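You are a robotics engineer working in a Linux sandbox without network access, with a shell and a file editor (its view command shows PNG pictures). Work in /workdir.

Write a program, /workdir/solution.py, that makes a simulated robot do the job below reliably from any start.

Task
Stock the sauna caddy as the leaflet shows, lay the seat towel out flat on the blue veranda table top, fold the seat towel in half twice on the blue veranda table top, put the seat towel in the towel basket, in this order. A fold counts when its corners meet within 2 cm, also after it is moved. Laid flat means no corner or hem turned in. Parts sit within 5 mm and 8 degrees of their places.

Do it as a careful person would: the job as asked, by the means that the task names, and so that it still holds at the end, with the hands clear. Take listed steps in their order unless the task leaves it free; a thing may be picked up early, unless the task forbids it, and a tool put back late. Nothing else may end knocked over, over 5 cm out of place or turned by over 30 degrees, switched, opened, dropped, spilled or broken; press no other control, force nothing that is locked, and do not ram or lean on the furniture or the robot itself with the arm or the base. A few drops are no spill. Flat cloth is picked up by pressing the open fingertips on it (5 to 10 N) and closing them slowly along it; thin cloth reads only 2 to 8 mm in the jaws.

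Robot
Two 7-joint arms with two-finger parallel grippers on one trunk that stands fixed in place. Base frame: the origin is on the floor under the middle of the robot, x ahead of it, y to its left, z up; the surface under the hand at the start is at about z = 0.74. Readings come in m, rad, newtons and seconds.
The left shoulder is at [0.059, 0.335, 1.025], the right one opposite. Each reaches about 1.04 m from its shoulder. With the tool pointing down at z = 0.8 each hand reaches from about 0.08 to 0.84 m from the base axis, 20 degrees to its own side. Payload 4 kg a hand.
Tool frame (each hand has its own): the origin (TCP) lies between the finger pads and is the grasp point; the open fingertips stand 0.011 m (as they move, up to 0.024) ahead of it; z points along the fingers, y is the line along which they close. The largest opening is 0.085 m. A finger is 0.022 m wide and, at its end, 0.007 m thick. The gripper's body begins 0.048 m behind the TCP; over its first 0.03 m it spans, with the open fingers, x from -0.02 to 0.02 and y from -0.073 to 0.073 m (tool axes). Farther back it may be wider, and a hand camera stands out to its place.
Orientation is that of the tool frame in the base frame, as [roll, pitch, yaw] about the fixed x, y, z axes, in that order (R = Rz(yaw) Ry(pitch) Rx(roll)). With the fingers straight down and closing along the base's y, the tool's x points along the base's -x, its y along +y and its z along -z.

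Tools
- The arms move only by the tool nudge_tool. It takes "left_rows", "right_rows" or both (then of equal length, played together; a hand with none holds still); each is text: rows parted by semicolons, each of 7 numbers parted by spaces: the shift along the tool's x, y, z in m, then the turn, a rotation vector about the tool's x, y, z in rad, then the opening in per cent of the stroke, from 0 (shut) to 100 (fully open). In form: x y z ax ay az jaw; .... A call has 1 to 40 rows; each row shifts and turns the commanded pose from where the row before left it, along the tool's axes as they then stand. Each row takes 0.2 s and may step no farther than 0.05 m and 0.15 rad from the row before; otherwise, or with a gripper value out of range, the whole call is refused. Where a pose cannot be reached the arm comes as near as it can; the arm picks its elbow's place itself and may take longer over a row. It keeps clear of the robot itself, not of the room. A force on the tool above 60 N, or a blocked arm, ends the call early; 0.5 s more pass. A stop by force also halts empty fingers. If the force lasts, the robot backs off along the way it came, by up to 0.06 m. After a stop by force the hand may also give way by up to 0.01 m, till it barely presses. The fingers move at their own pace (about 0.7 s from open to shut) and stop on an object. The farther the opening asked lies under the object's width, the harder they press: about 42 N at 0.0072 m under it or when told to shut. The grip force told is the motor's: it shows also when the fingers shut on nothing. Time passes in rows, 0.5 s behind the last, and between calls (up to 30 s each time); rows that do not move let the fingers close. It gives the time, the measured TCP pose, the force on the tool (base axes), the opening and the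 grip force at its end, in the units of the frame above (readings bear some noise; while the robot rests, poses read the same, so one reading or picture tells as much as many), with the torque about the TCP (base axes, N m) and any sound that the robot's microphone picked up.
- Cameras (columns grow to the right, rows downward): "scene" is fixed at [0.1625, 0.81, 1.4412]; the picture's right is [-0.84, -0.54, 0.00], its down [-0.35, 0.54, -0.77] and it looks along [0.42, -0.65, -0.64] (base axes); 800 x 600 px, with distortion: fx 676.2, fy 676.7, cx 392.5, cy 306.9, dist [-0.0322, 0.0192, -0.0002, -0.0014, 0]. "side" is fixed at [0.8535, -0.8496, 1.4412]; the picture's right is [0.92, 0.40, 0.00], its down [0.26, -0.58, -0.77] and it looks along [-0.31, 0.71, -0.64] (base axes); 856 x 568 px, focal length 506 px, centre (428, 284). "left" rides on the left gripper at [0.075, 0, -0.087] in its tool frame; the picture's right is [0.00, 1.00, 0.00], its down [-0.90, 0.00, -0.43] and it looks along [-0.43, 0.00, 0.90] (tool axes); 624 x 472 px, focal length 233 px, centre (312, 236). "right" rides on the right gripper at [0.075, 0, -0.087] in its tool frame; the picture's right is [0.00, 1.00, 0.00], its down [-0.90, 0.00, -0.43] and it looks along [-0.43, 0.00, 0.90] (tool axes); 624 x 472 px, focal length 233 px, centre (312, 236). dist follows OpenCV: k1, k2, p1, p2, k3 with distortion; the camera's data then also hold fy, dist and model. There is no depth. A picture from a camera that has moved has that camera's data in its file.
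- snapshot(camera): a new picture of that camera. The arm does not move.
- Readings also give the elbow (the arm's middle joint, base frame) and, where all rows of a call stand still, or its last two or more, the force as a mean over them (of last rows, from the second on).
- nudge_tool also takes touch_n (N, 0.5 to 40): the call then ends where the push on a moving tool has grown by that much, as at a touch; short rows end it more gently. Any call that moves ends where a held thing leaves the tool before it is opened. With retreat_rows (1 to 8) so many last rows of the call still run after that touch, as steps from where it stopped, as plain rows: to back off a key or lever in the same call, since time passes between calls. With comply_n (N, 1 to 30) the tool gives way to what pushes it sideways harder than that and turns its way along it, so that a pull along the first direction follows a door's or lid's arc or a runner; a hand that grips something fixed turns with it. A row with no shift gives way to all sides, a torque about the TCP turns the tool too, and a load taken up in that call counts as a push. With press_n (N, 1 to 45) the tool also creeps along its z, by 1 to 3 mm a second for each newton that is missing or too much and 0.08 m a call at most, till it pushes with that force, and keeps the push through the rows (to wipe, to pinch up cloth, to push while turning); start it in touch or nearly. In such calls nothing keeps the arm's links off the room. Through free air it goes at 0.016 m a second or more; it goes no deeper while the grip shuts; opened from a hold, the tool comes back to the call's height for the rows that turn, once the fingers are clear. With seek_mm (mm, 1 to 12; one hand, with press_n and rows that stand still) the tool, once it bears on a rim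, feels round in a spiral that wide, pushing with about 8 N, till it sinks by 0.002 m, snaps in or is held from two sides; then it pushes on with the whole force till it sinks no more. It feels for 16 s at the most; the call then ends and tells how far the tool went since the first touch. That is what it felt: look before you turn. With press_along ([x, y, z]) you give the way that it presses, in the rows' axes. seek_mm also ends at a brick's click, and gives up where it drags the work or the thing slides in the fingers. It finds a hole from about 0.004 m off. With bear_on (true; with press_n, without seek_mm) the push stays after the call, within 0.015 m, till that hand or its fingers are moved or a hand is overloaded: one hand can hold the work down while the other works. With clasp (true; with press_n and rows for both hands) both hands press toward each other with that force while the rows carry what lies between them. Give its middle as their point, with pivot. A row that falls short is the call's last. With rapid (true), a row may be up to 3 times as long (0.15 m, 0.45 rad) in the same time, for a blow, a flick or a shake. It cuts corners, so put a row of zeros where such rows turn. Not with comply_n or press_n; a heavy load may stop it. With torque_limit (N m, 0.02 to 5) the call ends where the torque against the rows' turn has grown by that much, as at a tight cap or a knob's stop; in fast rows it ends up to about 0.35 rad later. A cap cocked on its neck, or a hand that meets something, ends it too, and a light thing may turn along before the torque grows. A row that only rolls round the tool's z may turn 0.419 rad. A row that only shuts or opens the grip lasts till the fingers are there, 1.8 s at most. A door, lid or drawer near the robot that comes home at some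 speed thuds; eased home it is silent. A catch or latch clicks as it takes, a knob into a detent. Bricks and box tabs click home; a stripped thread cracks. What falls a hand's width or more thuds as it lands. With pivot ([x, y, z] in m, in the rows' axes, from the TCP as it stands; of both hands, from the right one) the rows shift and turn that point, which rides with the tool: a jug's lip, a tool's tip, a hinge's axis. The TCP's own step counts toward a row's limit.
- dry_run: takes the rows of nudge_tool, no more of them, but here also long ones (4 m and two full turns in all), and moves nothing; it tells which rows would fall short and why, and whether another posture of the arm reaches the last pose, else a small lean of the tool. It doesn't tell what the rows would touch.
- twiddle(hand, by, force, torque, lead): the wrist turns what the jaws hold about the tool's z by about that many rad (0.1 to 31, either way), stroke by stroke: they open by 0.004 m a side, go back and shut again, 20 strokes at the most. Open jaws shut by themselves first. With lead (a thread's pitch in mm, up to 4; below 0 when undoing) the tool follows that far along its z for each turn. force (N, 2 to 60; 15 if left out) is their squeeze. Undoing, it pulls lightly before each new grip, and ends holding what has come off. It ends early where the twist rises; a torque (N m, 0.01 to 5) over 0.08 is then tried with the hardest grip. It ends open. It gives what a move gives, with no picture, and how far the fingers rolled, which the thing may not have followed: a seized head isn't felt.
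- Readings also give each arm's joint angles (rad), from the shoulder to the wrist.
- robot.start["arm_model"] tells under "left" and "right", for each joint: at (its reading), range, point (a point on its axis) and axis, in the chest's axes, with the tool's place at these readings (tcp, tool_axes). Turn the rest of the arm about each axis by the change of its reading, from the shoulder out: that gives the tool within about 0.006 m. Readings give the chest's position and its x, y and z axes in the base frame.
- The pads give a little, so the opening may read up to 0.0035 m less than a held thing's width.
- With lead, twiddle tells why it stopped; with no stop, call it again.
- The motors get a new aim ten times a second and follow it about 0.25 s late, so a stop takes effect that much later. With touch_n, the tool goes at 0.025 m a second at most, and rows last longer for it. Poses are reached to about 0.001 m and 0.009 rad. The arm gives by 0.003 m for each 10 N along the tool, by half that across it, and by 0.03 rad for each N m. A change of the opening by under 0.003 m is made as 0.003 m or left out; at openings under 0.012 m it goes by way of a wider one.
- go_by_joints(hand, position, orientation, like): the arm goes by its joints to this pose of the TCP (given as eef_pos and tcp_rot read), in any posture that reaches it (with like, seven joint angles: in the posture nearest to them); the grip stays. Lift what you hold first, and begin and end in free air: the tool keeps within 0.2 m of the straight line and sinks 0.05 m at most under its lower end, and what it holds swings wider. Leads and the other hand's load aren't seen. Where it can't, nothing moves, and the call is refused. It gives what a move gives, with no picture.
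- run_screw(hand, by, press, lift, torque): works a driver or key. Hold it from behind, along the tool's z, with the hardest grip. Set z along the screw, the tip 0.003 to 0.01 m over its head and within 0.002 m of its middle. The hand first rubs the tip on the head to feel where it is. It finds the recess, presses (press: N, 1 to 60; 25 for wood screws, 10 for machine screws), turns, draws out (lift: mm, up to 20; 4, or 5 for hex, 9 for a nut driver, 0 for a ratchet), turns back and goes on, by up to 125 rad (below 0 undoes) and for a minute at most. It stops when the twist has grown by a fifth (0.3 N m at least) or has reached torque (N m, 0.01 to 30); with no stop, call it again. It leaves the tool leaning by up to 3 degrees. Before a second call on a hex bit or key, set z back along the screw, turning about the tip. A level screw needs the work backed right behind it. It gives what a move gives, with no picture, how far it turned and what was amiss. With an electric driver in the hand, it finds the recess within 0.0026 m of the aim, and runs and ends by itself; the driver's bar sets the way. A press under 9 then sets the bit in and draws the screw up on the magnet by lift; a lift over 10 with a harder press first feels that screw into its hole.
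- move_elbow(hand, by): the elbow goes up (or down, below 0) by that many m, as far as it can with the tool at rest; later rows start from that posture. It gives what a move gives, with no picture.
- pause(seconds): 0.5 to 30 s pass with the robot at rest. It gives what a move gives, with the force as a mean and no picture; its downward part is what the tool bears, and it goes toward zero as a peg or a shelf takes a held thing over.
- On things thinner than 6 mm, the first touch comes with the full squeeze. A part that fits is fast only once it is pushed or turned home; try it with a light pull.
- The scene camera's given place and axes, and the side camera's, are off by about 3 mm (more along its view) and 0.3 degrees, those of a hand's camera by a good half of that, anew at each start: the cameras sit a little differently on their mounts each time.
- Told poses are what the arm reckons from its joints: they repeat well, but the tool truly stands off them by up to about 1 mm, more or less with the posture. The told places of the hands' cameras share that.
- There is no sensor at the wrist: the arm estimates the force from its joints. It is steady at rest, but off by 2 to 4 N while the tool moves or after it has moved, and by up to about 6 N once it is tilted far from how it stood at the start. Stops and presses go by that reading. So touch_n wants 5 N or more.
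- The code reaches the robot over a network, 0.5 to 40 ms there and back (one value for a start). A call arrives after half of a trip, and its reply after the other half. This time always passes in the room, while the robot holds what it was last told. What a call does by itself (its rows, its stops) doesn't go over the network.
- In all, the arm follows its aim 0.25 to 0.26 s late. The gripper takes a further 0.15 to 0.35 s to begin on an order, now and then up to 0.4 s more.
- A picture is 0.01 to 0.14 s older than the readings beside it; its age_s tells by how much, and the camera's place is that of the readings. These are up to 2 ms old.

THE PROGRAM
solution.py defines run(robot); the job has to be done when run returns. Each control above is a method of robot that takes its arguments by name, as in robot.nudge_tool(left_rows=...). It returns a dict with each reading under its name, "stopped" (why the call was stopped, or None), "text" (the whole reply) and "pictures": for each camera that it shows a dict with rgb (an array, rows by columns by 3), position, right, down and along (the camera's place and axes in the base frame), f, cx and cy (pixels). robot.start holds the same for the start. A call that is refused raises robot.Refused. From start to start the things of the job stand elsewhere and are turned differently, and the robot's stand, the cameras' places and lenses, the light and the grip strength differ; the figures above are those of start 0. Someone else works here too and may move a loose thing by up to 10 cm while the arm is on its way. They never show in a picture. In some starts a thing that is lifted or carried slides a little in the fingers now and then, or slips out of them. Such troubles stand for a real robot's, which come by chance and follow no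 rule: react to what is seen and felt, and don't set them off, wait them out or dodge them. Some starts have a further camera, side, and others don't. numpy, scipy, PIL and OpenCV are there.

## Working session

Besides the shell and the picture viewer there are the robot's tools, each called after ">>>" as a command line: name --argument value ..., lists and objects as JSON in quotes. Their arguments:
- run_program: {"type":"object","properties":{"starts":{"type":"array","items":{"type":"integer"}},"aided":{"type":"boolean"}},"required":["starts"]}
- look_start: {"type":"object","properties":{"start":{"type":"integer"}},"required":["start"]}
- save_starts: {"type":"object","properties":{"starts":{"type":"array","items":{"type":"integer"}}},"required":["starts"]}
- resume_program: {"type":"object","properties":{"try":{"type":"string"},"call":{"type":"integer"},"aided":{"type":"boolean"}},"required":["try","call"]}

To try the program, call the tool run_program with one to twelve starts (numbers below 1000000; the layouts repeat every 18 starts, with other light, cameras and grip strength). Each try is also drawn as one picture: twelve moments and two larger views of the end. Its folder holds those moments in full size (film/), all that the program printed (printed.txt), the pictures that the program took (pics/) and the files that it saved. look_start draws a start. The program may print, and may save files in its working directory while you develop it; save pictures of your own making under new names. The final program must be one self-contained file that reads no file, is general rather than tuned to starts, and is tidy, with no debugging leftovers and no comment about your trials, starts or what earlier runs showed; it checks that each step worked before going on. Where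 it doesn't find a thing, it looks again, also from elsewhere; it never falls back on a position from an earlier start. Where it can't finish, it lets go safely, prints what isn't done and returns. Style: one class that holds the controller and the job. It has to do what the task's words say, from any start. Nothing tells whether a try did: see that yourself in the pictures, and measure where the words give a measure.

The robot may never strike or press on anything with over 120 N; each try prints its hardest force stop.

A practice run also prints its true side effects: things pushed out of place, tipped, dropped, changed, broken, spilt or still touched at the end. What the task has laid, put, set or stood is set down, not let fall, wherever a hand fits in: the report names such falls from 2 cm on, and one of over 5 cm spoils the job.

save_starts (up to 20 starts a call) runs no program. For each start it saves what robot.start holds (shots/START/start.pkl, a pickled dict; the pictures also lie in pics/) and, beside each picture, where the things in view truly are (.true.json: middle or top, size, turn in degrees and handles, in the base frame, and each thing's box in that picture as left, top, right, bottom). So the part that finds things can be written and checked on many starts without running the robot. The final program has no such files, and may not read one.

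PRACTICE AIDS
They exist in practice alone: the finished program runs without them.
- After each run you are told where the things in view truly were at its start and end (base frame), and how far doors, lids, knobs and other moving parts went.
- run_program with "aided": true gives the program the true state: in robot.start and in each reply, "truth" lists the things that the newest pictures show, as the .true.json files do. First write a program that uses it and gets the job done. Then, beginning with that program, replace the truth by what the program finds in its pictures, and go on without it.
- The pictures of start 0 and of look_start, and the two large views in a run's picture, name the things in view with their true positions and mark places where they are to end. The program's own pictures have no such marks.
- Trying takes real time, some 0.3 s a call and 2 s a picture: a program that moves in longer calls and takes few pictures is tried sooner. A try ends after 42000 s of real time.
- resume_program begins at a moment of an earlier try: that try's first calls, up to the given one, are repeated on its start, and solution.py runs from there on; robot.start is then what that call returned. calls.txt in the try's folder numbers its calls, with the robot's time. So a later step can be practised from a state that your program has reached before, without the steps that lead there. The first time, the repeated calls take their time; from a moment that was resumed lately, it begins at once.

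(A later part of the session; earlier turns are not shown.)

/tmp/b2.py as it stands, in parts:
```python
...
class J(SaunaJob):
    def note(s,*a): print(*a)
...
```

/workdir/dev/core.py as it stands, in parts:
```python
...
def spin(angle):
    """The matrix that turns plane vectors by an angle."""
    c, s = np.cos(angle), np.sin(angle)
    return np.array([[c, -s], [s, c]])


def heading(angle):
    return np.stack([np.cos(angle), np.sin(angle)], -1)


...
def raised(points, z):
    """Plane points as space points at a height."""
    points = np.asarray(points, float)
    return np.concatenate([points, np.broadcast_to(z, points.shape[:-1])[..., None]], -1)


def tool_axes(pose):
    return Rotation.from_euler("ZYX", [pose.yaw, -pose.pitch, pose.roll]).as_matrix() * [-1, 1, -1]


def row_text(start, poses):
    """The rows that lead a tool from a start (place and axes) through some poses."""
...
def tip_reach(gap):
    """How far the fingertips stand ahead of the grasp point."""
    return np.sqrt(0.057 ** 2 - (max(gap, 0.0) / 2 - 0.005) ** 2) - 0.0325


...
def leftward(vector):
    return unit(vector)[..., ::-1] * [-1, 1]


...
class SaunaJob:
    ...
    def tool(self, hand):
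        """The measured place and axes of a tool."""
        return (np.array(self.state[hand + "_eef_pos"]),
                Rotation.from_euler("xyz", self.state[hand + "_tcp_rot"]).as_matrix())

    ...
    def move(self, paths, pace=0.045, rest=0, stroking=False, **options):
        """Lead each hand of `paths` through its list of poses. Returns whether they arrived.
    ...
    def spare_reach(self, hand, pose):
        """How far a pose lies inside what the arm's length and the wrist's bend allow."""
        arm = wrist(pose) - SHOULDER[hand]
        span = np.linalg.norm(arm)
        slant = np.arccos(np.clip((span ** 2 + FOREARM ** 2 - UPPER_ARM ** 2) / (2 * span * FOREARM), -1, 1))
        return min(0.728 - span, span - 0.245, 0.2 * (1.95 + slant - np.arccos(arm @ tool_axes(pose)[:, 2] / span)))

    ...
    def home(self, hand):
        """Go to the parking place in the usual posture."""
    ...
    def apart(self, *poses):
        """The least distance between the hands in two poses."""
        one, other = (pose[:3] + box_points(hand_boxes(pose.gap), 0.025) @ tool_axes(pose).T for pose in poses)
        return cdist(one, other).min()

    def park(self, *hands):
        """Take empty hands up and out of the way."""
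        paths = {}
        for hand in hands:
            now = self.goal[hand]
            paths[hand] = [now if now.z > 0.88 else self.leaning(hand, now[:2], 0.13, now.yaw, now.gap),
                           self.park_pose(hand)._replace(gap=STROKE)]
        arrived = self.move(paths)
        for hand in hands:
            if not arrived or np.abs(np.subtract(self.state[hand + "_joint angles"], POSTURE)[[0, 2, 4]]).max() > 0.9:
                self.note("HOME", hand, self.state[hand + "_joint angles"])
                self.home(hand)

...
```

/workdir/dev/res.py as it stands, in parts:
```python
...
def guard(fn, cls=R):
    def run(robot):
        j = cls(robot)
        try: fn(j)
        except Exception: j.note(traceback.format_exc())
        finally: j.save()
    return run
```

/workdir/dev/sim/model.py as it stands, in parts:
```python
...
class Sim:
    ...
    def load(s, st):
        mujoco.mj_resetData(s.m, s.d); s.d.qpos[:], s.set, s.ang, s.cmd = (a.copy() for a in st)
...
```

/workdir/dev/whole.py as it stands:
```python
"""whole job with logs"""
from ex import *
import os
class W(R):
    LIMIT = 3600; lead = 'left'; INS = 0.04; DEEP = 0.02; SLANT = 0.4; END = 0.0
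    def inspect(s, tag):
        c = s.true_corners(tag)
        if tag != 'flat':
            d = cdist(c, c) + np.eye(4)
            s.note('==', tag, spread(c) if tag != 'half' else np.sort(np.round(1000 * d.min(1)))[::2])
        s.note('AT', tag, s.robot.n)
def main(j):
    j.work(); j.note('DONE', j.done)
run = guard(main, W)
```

```bash
cd /workdir; for d in runs/113_start* runs/09[0-3]_start* runs/08*_start*; do f=$d/log.txt; [ -f $f ] && echo "$d $(grep -m1 'front' $f | cut -c1-110) $(grep -m1 ' site' $f | cut -c1-100)"; done | grep front | awk '{print}' | sed 's/runs\///' | head -40; cat dev/ex.py | head -80
```

```text
113_start54 [144 v41 t203 r270] front 0.3730000000000002 basket [ 0.5933 -0.4182 -0.006 ] 0.76 [144 v41 t203 r270] site [0.59 0.  ] [-0.003   0.0099  0.0034  0.0005]
113_start55 [144 v41 t208 r265] front 0.3220000000000002 basket [ 0.6163 -0.4382  0.0265] 0.7 [144 v41 t208 r266] site [ 0.535 -0.06 ] [-0.007  -0.0313 -0.0298  0.0457]
113_start56 [145 v41 t207 r270] front 0.22300000000000011 basket [ 0.5188 -0.4062 -0.0735] 0.82 [145 v41 t207 r271] site [0.445 0.01 ] [ 0.002  -0.0006  0.0178  0.002 ]
113_start57 [144 v41 t221 r284] front 0.27400000000000013 basket [ 0.4638 -0.2752 -0.001 ] 0.87 [144 v41 t221 r285] site [0.495 0.13 ] [ 0.001  -0.0024 -0.0046  0.0333]
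113_start58 [145 v41 t206 r272] front 0.27400000000000013 basket [ 0.4853 -0.3782 -0.2935] 0.8 [145 v41 t206 r272] site [0.5   0.045] [ 0.006  -0.0186 -0.0132  0.029 ]
113_start59 [144 v41 t207 r266] front 0.3220000000000002 basket [ 0.4798 -0.3512  0.064 ] 0.86 [144 v41 t207 r266] site [0.54  0.035] [-0.002  -0.0296 -0.0273  0.0219]
113_start62 [144 v41 t209 r276] front 0.27700000000000014 basket [ 0.4693 -0.4247 -0.286 ] 0.82 [144 v41 t209 r276] site [0.48  0.015] [-0.017  -0.0018  0.0331 -0.0143]
113_start63 [144 v41 t218 r269] front 0.3310000000000002 basket [ 0.5133 -0.3462 -0.061 ] 0.78 [144 v41 t218 r269] site [0.57 0.03] [ 0.019  -0.0382 -0.0366  0.0098]
113_start65 [144 v41 t200 r263] front 0.27400000000000013 basket [ 0.5363 -0.4272 -0.406 ] 0.76 [144 v41 t200 r263] site [0.495 0.025] [ 0.001  -0.0003  0.025  -0.0017]
113_start67 [145 v41 t204 r277] front 0.27700000000000014 basket [ 0.4428 -0.3912 -0.0135] 0.83 [145 v41 t204 r277] site [ 0.5   -0.025] [ 0.003  -0.0428 -0.0419  0.01  ]
113_start68 [165 v47 t235 r305] front 0.27400000000000013 basket [ 0.5843 -0.2887 -0.0335] 0.78 [165 v47 t235 r305] site [0.5  0.11] [ 0.006  -0.0132 -0.0082  0.0172]
090_start11 [0 v-1 t392 r0] front 0.27400000000000013 basket [ 0.5363 -0.4247 -0.4135] [0 v-1 t392 r0] site [0.49  0.025]
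091_start11 [0 v-1 t392 r0] front 0.27400000000000013 basket [ 0.5363 -0.4247 -0.4135] [0 v-1 t392 r0] site [0.49  0.025]
092_start11 [0 v-1 t392 r0] front 0.27400000000000013 basket [ 0.5363 -0.4247 -0.4135] [0 v-1 t392 r0] site [0.49  0.025]
093_start36 [145 v41 t200 r313] front 0.3760000000000002 basket [ 0.5948 -0.4182 -0.001 ] 0.76 [145 v41 t200 r313] site [0.59 0.  ] [-0.006   0.0106  0.0021 -0.0056]
093_start37 [143 v41 t188 r302] front 0.3220000000000002 basket [ 0.6138 -0.4407  0.014 ] 0.7 [143 v41 t188 r302] site [ 0.535 -0.06 ] [-0.007  -0.0279 -0.0305  0.0456]
093_start38 [144 v41 t200 r317] front 0.22300000000000011 basket [ 0.5163 -0.4072 -0.0735] 0.78 [144 v41 t200 r317] site [0.45 0.01] [ 0.007  -0.0001  0.0182 -0.0014]
093_start39 [145 v41 t216 r328] front 0.27700000000000014 basket [ 0.4668 -0.2807 -0.006 ] 0.87 [145 v41 t216 r328] site [0.5   0.125] [ 0.003  -0.0026 -0.0013  0.03  ]
093_start40 [184 v49 t262 r413] front 0.27400000000000013 basket [ 0.4868 -0.3757 -0.2935] 0.77 [184 v49 t262 r413] site [0.505 0.05 ] [ 0.011  -0.0163 -0.0167  0.0208]
093_start42 [144 v41 t204 r318] front 0.22600000000000012 basket [ 0.5453 -0.3797  0.159 ] 0.8 [144 v41 t204 r318] site [0.45 0.04] [0.004  0.0002 0.0296 0.0008]
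093_start43 [144 v41 t208 r325] front 0.22600000000000012 basket [ 0.5068 -0.3862  0.0465] 0.83 [144 v41 t208 r325] site [0.465 0.025] [ 0.019  -0.0018 -0.0061 -0.001 ]
093_start46 [164 v47 t257 r387] front 0.27100000000000013 basket [ 0.5548 -0.2902  0.0065] 0.79 [164 v47 t257 r387] site [0.49  0.115] [-0.001  -0.0029  0.0393  0.0046]
093_start47 [145 v41 t195 r312] front 0.27400000000000013 basket [ 0.5338 -0.4272 -0.4135] 0.78 [145 v41 t195 r312] site [0.49  0.025] [-0.004  -0.0007  0.0256 -0.0005]
093_start48 [143 v41 t212 r327] front 0.22600000000000012 basket [ 0.4988 -0.3902  0.219 ] 0.79 [143 v41 t212 r327] site [0.445 0.015] [-0.001  -0.0288 -0.026   0.0122]
093_start51 [164 v47 t233 r363] front 0.3730000000000002 basket [ 0.5883 -0.3992 -0.101 ] 0.71 [164 v47 t233 r363] site [ 0.565 -0.005] [-0.028  -0.0265 -0.0259 -0.019 ]
093_start52 [144 v41 t202 r323] front 0.22600000000000012 basket [ 0.4573 -0.4112  0.1065] 0.83 [144 v41 t202 r323] site [0.445 0.01 ] [-0.001  -0.0003  0.073  -0.006 ]
080_start11 [0 v-1 t392 r0] front 0.27400000000000013 basket [ 0.5363 -0.4247 -0.4135] [0 v-1 t392 r0] site [0.49  0.025]
081_start11 [0 v-1 t435 r0] front 0.27400000000000013 basket [ 0.5363 -0.4247 -0.4135] [0 v-1 t435 r0] site [0.49  0.025]
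082_start11 [0 v-1 t435 r0] front 0.27400000000000013 basket [ 0.5363 -0.4247 -0.4135] [0 v-1 t435 r0] site [0.49  0.025]
083_start11 [0 v-1 t435 r0] front 0.27400000000000013 basket [ 0.5363 -0.4247 -0.4135] [0 v-1 t435 r0] site [0.49  0.025]
084_start18 [143 v41 t218 r348] front 0.3730000000000002 basket [ 0.5908 -0.4182 -0.001 ] 0.76 [143 v41 t218 r348] site [0.59 0.  ] [-0.003   0.0106  0.0017 -0.001 ]
084_start19 [144 v41 t212 r351] front 0.3220000000000002 basket [ 0.6163 -0.4367  0.0215] 0.73 [144 v41 t212 r351] site [ 0.535 -0.06 ] [-0.007  -0.0324 -0.0295  0.0457]
084_start21 [143 v41 t206 r328] front 0.27700000000000014 basket [ 0.4653 -0.2782 -0.006 ] 0.86 [143 v41 t206 r328] site [0.5   0.125] [ 0.003  -0.0051  0.0001  0.0271]
084_start23 [163 v47 t244 r401] front 0.3280000000000002 basket [ 0.4853 -0.3512  0.059 ] 0.84 [163 v47 t244 r402] site [0.55  0.035] [ 0.002  -0.0287 -0.026   0.0087]
084_start25 [145 v41 t214 r340] front 0.22300000000000011 basket [ 0.5068 -0.3847  0.054 ] 0.8 [145 v41 t214 r340] site [0.465 0.025] [ 0.022  -0.0042 -0.0064  0.0019]
084_start26 [145 v41 t207 r336] front 0.27400000000000013 basket [ 0.4653 -0.4237 -0.286 ] 0.83 [145 v41 t207 r336] site [0.48  0.015] [-0.014  -0.0024  0.0331 -0.0187]
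084_start27 [178 v53 t273 r438] front 0.3280000000000002 basket [ 0.5108 -0.3472 -0.066 ] 0.81 [178 v53 t273 r438] site [0.57 0.03] [ 0.022  -0.0376 -0.0374  0.0101]
084_start30 [145 v41 t206 r349] front 0.22300000000000011 basket [ 0.4933 -0.3942  0.2265] 0.81 [145 v41 t206 r349] site [0.445 0.015] [ 0.002  -0.0263 -0.0272  0.0098]
084_start31 [143 v41 t209 r342] front 0.27400000000000013 basket [ 0.4413 -0.3872 -0.0135] 0.86 [143 v41 t209 r342] site [ 0.505 -0.02 ] [ 0.011  -0.0417 -0.0458  0.0077]
084_start33 [145 v41 t211 r346] front 0.3760000000000002 basket [ 0.5893 -0.4022 -0.1085] 0.73 [145 v41 t211 r346] site [ 0.57  -0.005] [-0.026  -0.0245 -0.0267 -0.0235]
from res import *
def counter():
    import fcntl
    with open('/workdir/dev/count.txt', 'r+') as f:
        fcntl.flock(f, fcntl.LOCK_EX); k = int(f.read()); f.seek(0); f.truncate(); f.write(str(k + 1)); f.flush()
    return k
def squeeze(j, poses, final, depth=0.0035, drift=(0.0, 0.0), touch=True):
    """press and close to a final gap"""
    closing = {}
    for hand, pose in poses.items():
        if touch: j.go(hand, pose._replace(z=pose.z - 0.008), touch_n=6)
        level = j.tool(hand)[0][2] - depth if touch else pose.z
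        gaps = np.linspace(pose.gap, final, 2 + int((pose.gap - final) / 0.0055))
        sag = np.array([tip_reach(g) for g in gaps]); levels = level + 0.85 * np.r_[0, sag[:-1] - sag[0]]
        shut = np.r_[0, pose.gap - gaps[:-1]]
        closing[hand] = [pose._replace(x=pose.x + 0.001 * (k % 2) + drift[0] * d, y=pose.y + drift[1] * d, z=z, gap=gap) for k, (z, gap, d) in enumerate(zip(levels, gaps, shut))]
    j.move(closing, rest=3)
    j.note('squeeze', round(final, 3), [(j.width(h), j.state[h + '_ft_force'][2]) for h in poses])
    return {h: p[-1] for h, p in closing.items()}
def ease(j, last, top=0.02):
    j.move({h: [p._replace(z=p.z + rise) for rise in np.geomspace(0.0015, top, 9)] for h, p in last.items()}, rest=1)
    j.note('eased', [j.width(h) for h in last])
def pressed(j, poses, final, force=7, drift=0.0):
    """touch, then close under a steady push"""
    for hand, pose in poses.items(): j.go(hand, pose._replace(z=pose.z - 0.008), touch_n=6)
    gap = next(iter(poses.values())).gap
    gaps = np.r_[np.linspace(gap, final, 2 + int((gap - final) / 0.007)), final, final]
    j.state = j.robot.nudge_tool(**{h + '_rows': '; '.join(f'{0.001 * (-1) ** k} 0 0 0 0 0 {100 * g / STROKE:.1f}' for k, g in enumerate(gaps)) for h in poses}, press_n=force)
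    j.note('pressed', final, [(j.width(h), j.state[h + '_ft_force'][2]) for h in poses])
    for h in poses: j.resync(h); j.goal[h] = j.goal[h]._replace(gap=final)
    return {h: j.goal[h] for h in poses}
def leaned(j, hold, gap, lean):
    """hands at a hold, leaning toward -y about the fingertips"""
    out = {}
    for h, p in j.hands_at(hold, gap).items():
        q = p._replace(roll=lean * np.sign(np.cos(p.yaw))); shift = tip_reach(gap) * (tool_axes(p)[:, 2] - tool_axes(q)[:, 2])
        out[h] = Pose(*(q[:3] + shift + (gap / 2 + 0.007) * abs(np.sin(lean)) * UP), *q[3:])
    return out
def along(j, steps, **k):
    P = [leaned(j, *s) for s in steps]; j.hold = steps[-1][0]
    return j.move({h: [p[h] for p in P] for h in SIDE}, **k)
def tilted_at(j, hold, gap, tilt):
    """hands at a hold with the fingers pointing a little along the horizontal vector tilt (its length is the angle)"""
    out = {}
    for h, p in j.hands_at(hold, gap).items():
        a = np.linalg.norm(tilt); axes = Rotation.from_rotvec(np.cross(-UP, raised(tilt, 0.0))).as_matrix() @ tool_axes(p)
        yaw, pitch, roll = Rotation.from_matrix(axes * [-1, 1, -1]).as_euler('ZYX')
        low = lambda A: np.abs(A[2, :2]) @ (0.011, gap / 2 + 0.007)
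        shift = tip_reach(gap) * (tool_axes(p)[:, 2] - axes[:, 2]) + (low(axes) - low(tool_axes(p))) * UP
        out[h] = Pose(*(p[:3] + shift), p.yaw + wrap(yaw - p.yaw), -pitch, roll, gap)
    return out
def path(j, steps, **k):
    P = [tilted_at(j, *s) for s in steps]; j.hold = steps[-1][0]
    return j.move({h: [p[h] for p in P] for h in SIDE}, **k)
def spread(c):
    return int(1000 * cdist(c, c).max())
def quarter(j, tag):
    corners = j.lies_as(j.see_towel(j.site, 1.0), np.array(TOWEL) / 2, 0.06, 0.07); j.note('==', tag, spread(j.true_corners(tag))); return corners
def edge_pinch(j, a, b, inward, d, tilt, inset=0.014, beyond=0.012, depth=0.0035):
    """a: right end, b: left end"""
    way = unit(b - a); gap = d + beyond; mid = (d - beyond) / 2 * inward
    grip = hold_between(*raised([b - inset * way + mid, a + inset * way + mid], 0.0))
    j.note('twist', j.choose_twist([grip], gap), j.twist)
    def pinch(poses, press=True):
        tilted = tilted_at(j, grip, gap, tilt * inward)
        j.move({h: [p._replace(z=p.z + 0.02)] for h, p in tilted.items()}); j.peek('right')
        last = squeeze(j, tilted, d / 2, depth, drift=inward / 2); j.peek('right')
        last = squeeze(j, last, 0.0, drift=inward / 2, touch=False); j.true_corners('p2')
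        ease(j, last); j.peek(*SIDE)
        return True
    j.pinch = pinch
    j.pinch_pair(grip, gap)
    j.hold = shifted(j.hold, gap / 2 * inward)
def tip_pose(j, hand, place, lift, yaw, gap, tilt):
    """fingertips' middle over place, lowest point at lift, fingers pointing along the horizontal vector tilt"""
    up = tool_axes(Pose(0, 0, 0, yaw)); axes = Rotation.from_rotvec(np.cross(-UP, raised(np.array(tilt, float), 0.0))).as_matrix() @ up
    y, pitch, roll = Rotation.from_matrix(axes * [-1, 1, -1]).as_euler('ZYX')
    tips = raised(place, TABLE + lift + np.abs(axes[2, :2]) @ (0.011, gap / 2 + 0.007))
    return Pose(*(tips - tip_reach(gap) * axes[:, 2]), yaw + wrap(y - yaw), -pitch, roll, gap)
def sides(j):
```

```bash
cd /workdir; cat dev/dr.py; sed -n 131,165p dev/core.py; cat dev/res.py; ls dev | tr '\n' ' '; python3 - <<'E'
import pickle,glob
s=pickle.load(open(sorted(glob.glob('shots/*/start.pkl'))[0],'rb'))
m=s['arm_model']['right']
print(m)
E
```

```text
from whole import *
def main(j):
    j.home('right'); j.home('left'); j.go('left', Pose(0.3, 0.6, 1.12, 1.1))
    for y in (-0.15, 0.05, 0.2):
      j.go('right', j.leaning('right', np.array([0.26, y]), 0.2, -np.pi / 2, 0.04))
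      for T in (0.0, 0.3, 0.6):
        out = []
        for x, depth in ((0.22, 0.01), (0.21, 0.01), (0.2, 0.01), (0.22, 0.025), (0.21, 0.025), (0.255, 0.025), (0.15, 0.025)):
            gap = 0.05
            p = j.leaning('right', np.array([x + gap / 2 * np.sqrt(1 - T * T), y]), -depth, -np.pi / 2, gap, np.array([T, 0.0]))
            r = j.robot.dry_run(right_rows=row_text(j.tool('right'), [p._replace(z=p.z + 0.08), p]))
            j.note('DRY', y, T, x, depth, np.round(tool_axes(p)[:2, 2], 2), r['text'][:170].replace('\n', ' '))
run = guard(main, W)
def row_text(start, poses):
    """The rows that lead a tool from a start (place and axes) through some poses."""
    frames = [start] + [(np.array(pose[:3]), tool_axes(pose)) for pose in poses]
    steps = [np.r_[(place - last_place) @ last_axes, Rotation.from_matrix(last_axes.T @ axes).as_rotvec()]
             for (last_place, last_axes), (place, axes) in zip(frames, frames[1:])]
    return "; ".join(" ".join(f"{value:.5f}" for value in step) + f" {100 * np.clip(pose.gap / STROKE, 0, 1):.1f}"
                     for step, pose in zip(steps, poses))


def tip_reach(gap):
    """How far the fingertips stand ahead of the grasp point."""
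    return np.sqrt(0.057 ** 2 - (max(gap, 0.0) / 2 - 0.005) ** 2) - 0.0325


def hand_boxes(gap):
    """The hand as boxes (low corner, high corner) in the tool's axes; the first six are the fingers."""
    tip, half = tip_reach(gap), max(gap, 0.0) / 2
    finger = [((-0.011, half, tip - 0.042), (0.011, half + 0.015, tip)),
              ((-0.02, half + 0.004, tip - 0.062), (0.02, half + 0.034, tip - 0.04)),
              ((-0.02, 0.0, -0.1), (0.02, 0.058 + half / 3, -0.048))]
    mirrored = [((a[0], -b[1], a[2]), (b[0], -a[1], b[2])) for a, b in finger]
    body = [((-0.058, -0.025, -0.12), (0.0, 0.025, -0.079)), ((-0.04, -0.04, -0.2), (0.04, 0.04, -0.098)),
            ((0.066, -0.016, -0.115), (0.102, 0.016, -0.079)), ((0.0, -0.047, -0.175), (0.082, 0.047, -0.132))]
    return np.array(finger + mirrored + body)


def box_points(boxes, spacing):
    """Points that fill boxes, corners included."""
    clouds = []
    for low, high in boxes:
        ticks = [np.linspace(a, b, 2 + int((b - a) / spacing)) for a, b in zip(low, high)]
        clouds.append(np.stack(np.meshgrid(*ticks), -1).reshape(-1, 3))
    return np.vstack(clouds)


"""set a job up for a resumed try"""
from devjob import *
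import re
class R(Dev):
    DEPTH=0.002; INSET=0.012; GAP=0.04; ROUNDS=6; FOLD_GAP=0.04
    def restore(s, run):
        log = open(f'/workdir/runs/{run}/log.txt').read(); f = lambda t: np.array(t.split(), float)
        m = re.findall(r'calibrated \[(.*?)\] \S+ \[(.*?)\]', log)[-1]
        s.caddy = f(m[0]); s.mount['left'] = f(m[1]) / 1000
        s.leaflet = f(re.findall(r'leaflet \[(.*?)\]', log)[-1]); s.basket = f(re.findall(r'basket \[(.*?)\]', log)[-1])
        s.front = float(re.findall(r'front ([\d.]+)', log)[-1]); s.site = f(re.findall(r'site \[(.*?)\]', log)[-1])
        s.stocked = list(PARTS)
        s.note('calibrated', s.caddy, 1, s.mount['left'] * 1000); s.note('leaflet', s.leaflet); s.note('front', s.front, 'basket', s.basket); s.note('site', s.site); s.note('STOCKED')
        for h in SIDE:
            s.goal[h] = s.goal[h]._replace(yaw=s.wrist_yaw(h, s.goal[h], s.goal[h].yaw)[0])
    def truth(s):
        return (s.things('seat towel') or [None])[0]
    def tell(s, tag):
        t = s.truth()
        if t: s.note('T', tag, 'open', t['lies_open'], 'top', t['top_z'], t['own_corners'])
    def true_corners(s, tag=None):
        s.robot.snapshot(camera='scene')
        c = np.array(s.truth()['own_corners'])
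        if tag: s.note('C', tag, np.round((c - (0, 0, 0.741)) * 1000).astype(int).tolist(), s.truth()['top_z'])
        return c
    def peek(s, *hands):
        for h in hands: s.look(h)
    def side(s, place, way=(0.0, 1.0), hand='right', lean=0.55, lift=0.05):
        way = np.array(way); old = s.goal[hand]
        yaw = s.wrist_yaw(hand, place, bearing(way))[0]
        s.go(hand, s.leaning(hand, place, 0.13, yaw, STROKE), s.leaning(hand, place, lift, yaw, STROKE, lean * way), rest=2); s.look(hand)
        s.go(hand, s.leaning(hand, place, 0.13, yaw, STROKE))
    def scene(s):
        s.robot.snapshot(camera='scene')
def guard(fn, cls=R):
    def run(robot):
        j = cls(robot)
        try: fn(j)
        except Exception: j.note(traceback.format_exc())
        finally: j.save()
    return run
NOTES.md __pycache__ air.py al.py av.py both.py build.py built.py by.py c1.py c2.py cc.py core.py core_012.py core_032.py core_037.py core_040.py core_051.py core_053.py core_078.py core_083.py core_084.py core_089.py core_092.py core_093.py core_094.py core_100.py core_103.py core_113.py corn.py count.txt cp.py crop.py devjob.py dr.py edl.py ex.py f2.py fake.py ft.py geo.py hp.py hp2.py hv.py ir1.py ir10.py ir11.py ir12.py ir13.py ir14.py ir15.py ir16.py ir17.py ir18.py ir2.py ir3.py ir4.py ir5.py ir6.py ir7.py ir8.py ir9.py j1.py j2.py last.py layouts.pkl lays.py lg lg.py lib0.py mb.py mont.py o2.py part.py pk.py ps.py pt.py rd.py res.py rounds.py sc.py sc2.py sidev.py sim st.py story.py sw.py t.py t1.py t10.py t11.py t12.py t13.py t14.py t15.py t16.py t17.py t18.py t19.py t2.py t3.py t4.py t5.py t6.py t7.py t8.py t9.py ti.py top.py tw1.py tw2.py tw3.py variants.txt whole.py wv.py zoom.py {'at': [-0.22969, 0.56112, -0.89291, 1.4193, 0.43598, 1.36764, 2.46685], 'range': [[-3.05433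, 3.05433], [-2.19911, 2.19911], [-3.05433, 3.05433], [0.03491, 2.53073], [-3.05433, 3.05433], [-2.04204, 2.04204], [-3.05433, 3.05433]], 'point': [[0.06, -0.33, -0.1284], [0.0588, -0.3352, 0.0], [0.1663, -0.3669, 0.1781], [0.2722, -0.3876, 0.3589], [0.4284, -0.2552, 0.3194], [0.5092, -0.1902, 0.298], [0.509, -0.19, 0.1305]], 'axis': [[0.0, 0.0, 1.0], [0.2276, 0.9738, 0.0], [-0.5182, 0.1211, -0.8467], [-0.4994, 0.7608, 0.4145], [-0.7646, -0.612, 0.2022], [-0.6247, 0.7809, 0.001], [0.0009, -0.0006, 1.0]], 'slides': [False, False, False, False, False, False, False], 'tcp': [0.5088, -0.1899, -0.0115], 'tool_axes': [[-1.0, -0.0001, 0.0009], [-0.0001, 1.0, 0.0006], [-0.0009, 0.0006, -1.0]]}
```

```bash
cd /workdir
cat > dev/dr.py <<'E'
from whole import *
def pose_for(j, hand, x, y, slant, T, splay, lift, gap):
    inward = heading(-SIDE[hand] * slant); yaw = SIDE[hand] * (1.5 * np.pi - slant)
    ahead, aside = (T * inward - splay * SIDE[hand] * leftward(inward)) @ spin(yaw)
    pose = Pose(0, 0, 0, yaw, np.arcsin(ahead / np.sqrt(1 - aside ** 2)), np.arcsin(aside), gap)
    axes = tool_axes(pose)
    tips = raised(np.array([x, y]) + gap / 2 * inward, TABLE + lift + np.abs(axes[2, :2]) @ (0.011, gap / 2 + 0.005))
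    return Pose(*(tips - tip_reach(gap) * axes[:, 2]), *pose[3:])
def main(j):
    j.home('right'); j.home('left')
    j.move({h: [pose_for(j, h, 0.4, SIDE[h] * 0.25, 0.5, 0, 0, 0.25, 0.05), pose_for(j, h, 0.3, SIDE[h] * 0.12, 0.6, 0, 0, 0.2, 0.05)] for h in SIDE})
    j.note('joints', [j.state[h + '_joint angles'] for h in SIDE])
    for x in (0.205, 0.255):
      for T in (0.3, 0.0):
        for splay in (0.06, 0.15):
          for slant in (0.0, 0.2, 0.35, 0.5):
            ps = {h: pose_for(j, h, x, SIDE[h] * 0.06, slant, T, splay, -0.015 * T / 0.3, 0.055) for h in SIDE}
            r = j.robot.dry_run(**{h + '_rows': row_text(j.tool(h), [p._replace(z=p.z + 0.08), p]) for h, p in ps.items()})
            j.note('DRY', x, T, splay, slant, round(j.apart(*ps.values()), 3), round(j.spare_reach('left', ps['left']), 3), r['text'][:330].replace('\n', ' '))
run = guard(main, W)
E
cat solution.py
```

```text
import sys; sys.path.insert(0, '/workdir/dev')
from dr import run
```

>>> run_program --starts '[56]' --aided true

```text
start 56: the program ran to its end; ended at 16 s after 37 calls; force stops 0; side effects: none; picture: runs/119_start56/film.png
truly, at the start (base frame, m): sauna caddy middle [0.458, 0.451, 0.751], turned -72.0 degrees; brown scent bottle middle [0.56, 0.113, 0.785], turned 12.0 degrees; green scent bottle middle [0.623, 0.136, 0.785], turned -70.0 degrees; grey scent bottle middle [0.398, 0.045, 0.785], turned -65.0 degrees; foot balm pot middle [0.278, 0.171, 0.766], turned 80.0 degrees; round yellow soap middle [0.312, 0.008, 0.758], turned 90.0 degrees; round bath brush middle [0.351, 0.141, 0.773], turned 159.0 degrees; berry cordial can middle [0.452, 0.178, 0.786], turned 37.0 degrees; berry cordial can middle [0.546, 0.035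, 0.786], turned 141.0 degrees; seat towel middle [0.396, -0.115, 0.759], its own corners [[0.406, -0.01, 0.741], [0.461, -0.158, 0.741], [0.342, -0.231, 0.742], [0.297, -0.064, 0.756]], 27% lying open; blue veranda table top top [0.57, -0.05, 0.74], turned -90.0 degrees; towel basket top [0.52, -0.409, 0.745], turned -95.0 degrees; sauna caddy leaflet middle [0.767, 0.287, 0.873], turned -89.0 degrees; towel basket middle [0.52, -0.409, 0.76], turned -95.0 degrees
truly, at the end (base frame, m): sauna caddy middle [0.458, 0.451, 0.751], turned -72.0 degrees; brown scent bottle middle [0.56, 0.113, 0.785], turned 12.0 degrees; green scent bottle middle [0.623, 0.136, 0.785], turned -70.0 degrees; grey scent bottle middle [0.398, 0.045, 0.785], turned -65.0 degrees; foot balm pot middle [0.278, 0.171, 0.766], turned 80.0 degrees; round yellow soap middle [0.312, 0.008, 0.758], turned 90.0 degrees; round bath brush middle [0.351, 0.141, 0.773], turned 159.0 degrees; berry cordial can middle [0.452, 0.178, 0.786], turned 37.0 degrees; berry cordial can middle [0.546, 0.035, 0.786], turned 141.0 degrees; seat towel middle [0.396, -0.115, 0.759], its own corners [[0.406, -0.01, 0.741], [0.461, -0.158, 0.741], [0.342, -0.231, 0.742], [0.297, -0.064, 0.756]], 27% lying open; blue veranda table top top [0.57, -0.05, 0.74], turned -90.0 degrees; towel basket top [0.52, -0.409, 0.745], turned -95.0 degrees; towel basket middle [0.52, -0.409, 0.76], turned -95.0 degrees
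```

```bash
cd /workdir; cut -c1-330 runs/119_start56/log.txt | sed 's/^\[[^]]*\] //' | head -40
```

```text
joints [[0.419, 0.209, -0.347, 1.934, 0.084, 1.014, -1.772], [0.431, 0.206, -0.328, 1.939, 0.084, 1.007, -1.778]]
DRY 0.205 0.3 0.06 0.0 0.015 0.022 every row is in reach
DRY 0.205 0.3 0.06 0.2 0.01 0.01 every row is in reach
DRY 0.205 0.3 0.06 0.35 0.008 0.003 every row is in reach
DRY 0.205 0.3 0.06 0.5 0.009 -0.002 every row is in reach
DRY 0.205 0.3 0.15 0.0 0.033 -0.007 every row is in reach
DRY 0.205 0.3 0.15 0.2 0.03 -0.015 left hand would fall short: row 2 (row 2: joint 4, 7 at its end (1 is at the shoulder); short by 0.078 m and 0.0 rad; no clear posture reaches the last pose from here; it does with the tool turned by [0.052, 0.262, -0.035] rad about the base axes) right hand would fall short: r
DRY 0.205 0.3 0.15 0.35 0.028 -0.019 left hand would fall short: row 2 (row 2: joint 4 at its end (1 is at the shoulder); short by 0.081 m and 0.0 rad; no clear posture reaches the last pose from here; it does with the tool turned by [0.087, 0.244, -0.035] rad about the base axes) right hand would fall short: ro
DRY 0.205 0.3 0.15 0.5 0.027 -0.02 left hand would fall short: row 2 (row 2: joint 4 at its end (1 is at the shoulder); short by 0.081 m and 0.0 rad; no clear posture reaches the last pose from here; it does with the tool turned by [0.122, 0.227, -0.035] rad about the base axes) right hand would fall short: row 
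DRY 0.205 0.0 0.06 0.0 0.016 0.066 every row is in reach
DRY 0.205 0.0 0.06 0.2 0.0 0.073 every row is in reach
DRY 0.205 0.0 0.06 0.35 0.0 0.078 every row is in reach
DRY 0.205 0.0 0.06 0.5 0.0 0.083 every row is in reach
DRY 0.205 0.0 0.15 0.0 0.035 0.042 every row is in reach
DRY 0.205 0.0 0.15 0.2 0.016 0.053 every row is in reach
DRY 0.205 0.0 0.15 0.35 0.004 0.061 every row is in reach
DRY 0.205 0.0 0.15 0.5 0.0 0.07 every row is in reach
DRY 0.255 0.3 0.06 0.0 0.015 0.04 every row is in reach
DRY 0.255 0.3 0.06 0.2 0.01 0.03 every row is in reach
DRY 0.255 0.3 0.06 0.35 0.008 0.024 every row is in reach
DRY 0.255 0.3 0.06 0.5 0.009 0.021 every row is in reach
DRY 0.255 0.3 0.15 0.0 0.033 0.013 every row is in reach
DRY 0.255 0.3 0.15 0.2 0.03 0.007 every row is in reach
DRY 0.255 0.3 0.15 0.35 0.028 0.006 every row is in reach
DRY 0.255 0.3 0.15 0.5 0.027 0.008 every row is in reach
DRY 0.255 0.0 0.06 0.0 0.016 0.097 every row is in reach
DRY 0.255 0.0 0.06 0.2 0.0 0.103 every row is in reach
DRY 0.255 0.0 0.06 0.35 0.0 0.108 every row is in reach
DRY 0.255 0.0 0.06 0.5 0.0 0.112 every row is in reach
DRY 0.255 0.0 0.15 0.0 0.035 0.075 every row is in reach
DRY 0.255 0.0 0.15 0.2 0.016 0.086 every row is in reach
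DRY 0.255 0.0 0.15 0.35 0.004 0.094 every row is in reach
DRY 0.255 0.0 0.15 0.5 0.0 0.102 every row is in reach
```

```bash
cd /workdir; cp dev/core.py dev/core_117.py; cat dev/edl.py; cat dev/ft.py; cat dev/fake.py | head -60
```

```text
s=open('/workdir/dev/core.py').read()
def rep(a,b,n=1):
    global s
    assert s.count(a)>=1,a
    assert n is None or s.count(a)==n,(a,s.count(a))
    s=s.replace(a,b)
def cut(a,b,new):
    global s
    i=s.index(a); j=s.index(b,i); s=s[:i]+new+s[j:]
def save():
    compile(s,'core','exec'); open('/workdir/dev/core.py','w').write(s)
"""fake run of the folds"""
from fake import *
from whole import W
os.chdir('/tmp')
for run in sys.argv[1:]:
  for lead in SIDE:
    j=W(Fake()); j.restore(run); j.lead=lead
    j.true_corners=lambda *a:raised(j.site+[(-.165,-.215)]*2+0,0).repeat(2,0)+np.outer([0,0,1,1],(0,.43,0)); j.peek=lambda *a:0; j.see_towel=lambda *a:None; j.inspect=lambda t:0
    mv=j.move; L=[]
    def move(paths,**k):
        g=dict(j.goal); r=mv(paths,**k)
        for leg in zip(*paths.values()):
            n=dict(g,**dict(zip(paths,leg)))
            for t in (.5,1):
                P=[Pose(*(np.array(g[h])*(1-t)+t*np.array(n[h]))) for h in SIDE]
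                L.append((j.apart(*P),min(cdist([wrist(P[0])],forearm('right',P[1])).min(),cdist([wrist(P[1])],forearm('left',P[0])).min()),min(j.spare_reach(h,p) for h,p in zip(SIDE,P)),-max(np.linalg.norm(tool_axes(p)[:2,2]) for p in P)))
            g=n
        return r
    j.move=move
    j.fold_again(j.fold_once(j.site+SQUARE*(0.33,0.43)))
    print(run,lead,j.site,np.round(np.min(L,0),3),np.argmin(L,0),len(L))
"""A stand-in robot that follows the rows exactly and shows a recorded picture: finds plain bugs before a real try."""
from rd import *
import types
class Fake:
    class Refused(Exception): pass
    def __init__(s):
        s.start = pickle.load(open('/workdir/shots/0/start.pkl', 'rb')); s.st = {k: v for k, v in s.start.items() if k not in ('pictures',)}
        s.st.update(stopped=None, text='')
    def nudge_tool(s, **kw):
        n = set()
        for h in SIDE:
            if h + '_rows' in kw:
                p = np.array(s.st[h + '_eef_pos'], float); R = Rotation.from_euler('xyz', s.st[h + '_tcp_rot'])
                rows = np.array([r.split() for r in kw[h + '_rows'].split(';')], float); n.add(len(rows)); assert len(rows) <= 40
                for r in rows:
                    assert np.linalg.norm(r[:3]) <= 0.05 * (1 + 2 * kw.get("rapid", 0)) and np.linalg.norm(r[3:6]) <= 0.15, r
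                    p = p + R.apply(r[:3]); R = R * Rotation.from_rotvec(r[3:6])
                s.st.update({h + '_eef_pos': list(p), h + '_tcp_rot': list(R.as_euler('xyz')), h + '_gripper_width': max(0.005, r[6] * 0.00085)})
        assert len(n) == 1
        return dict(s.st)
    def go_by_joints(s, hand, position, orientation, like):
        s.st.update({hand + '_eef_pos': position, hand + '_tcp_rot': orientation}); return dict(s.st)
    def pause(s, **kw): return dict(s.st)
    def snapshot(s, camera):
        return dict(s.st, pictures={camera: s.start['pictures'][camera]})
```

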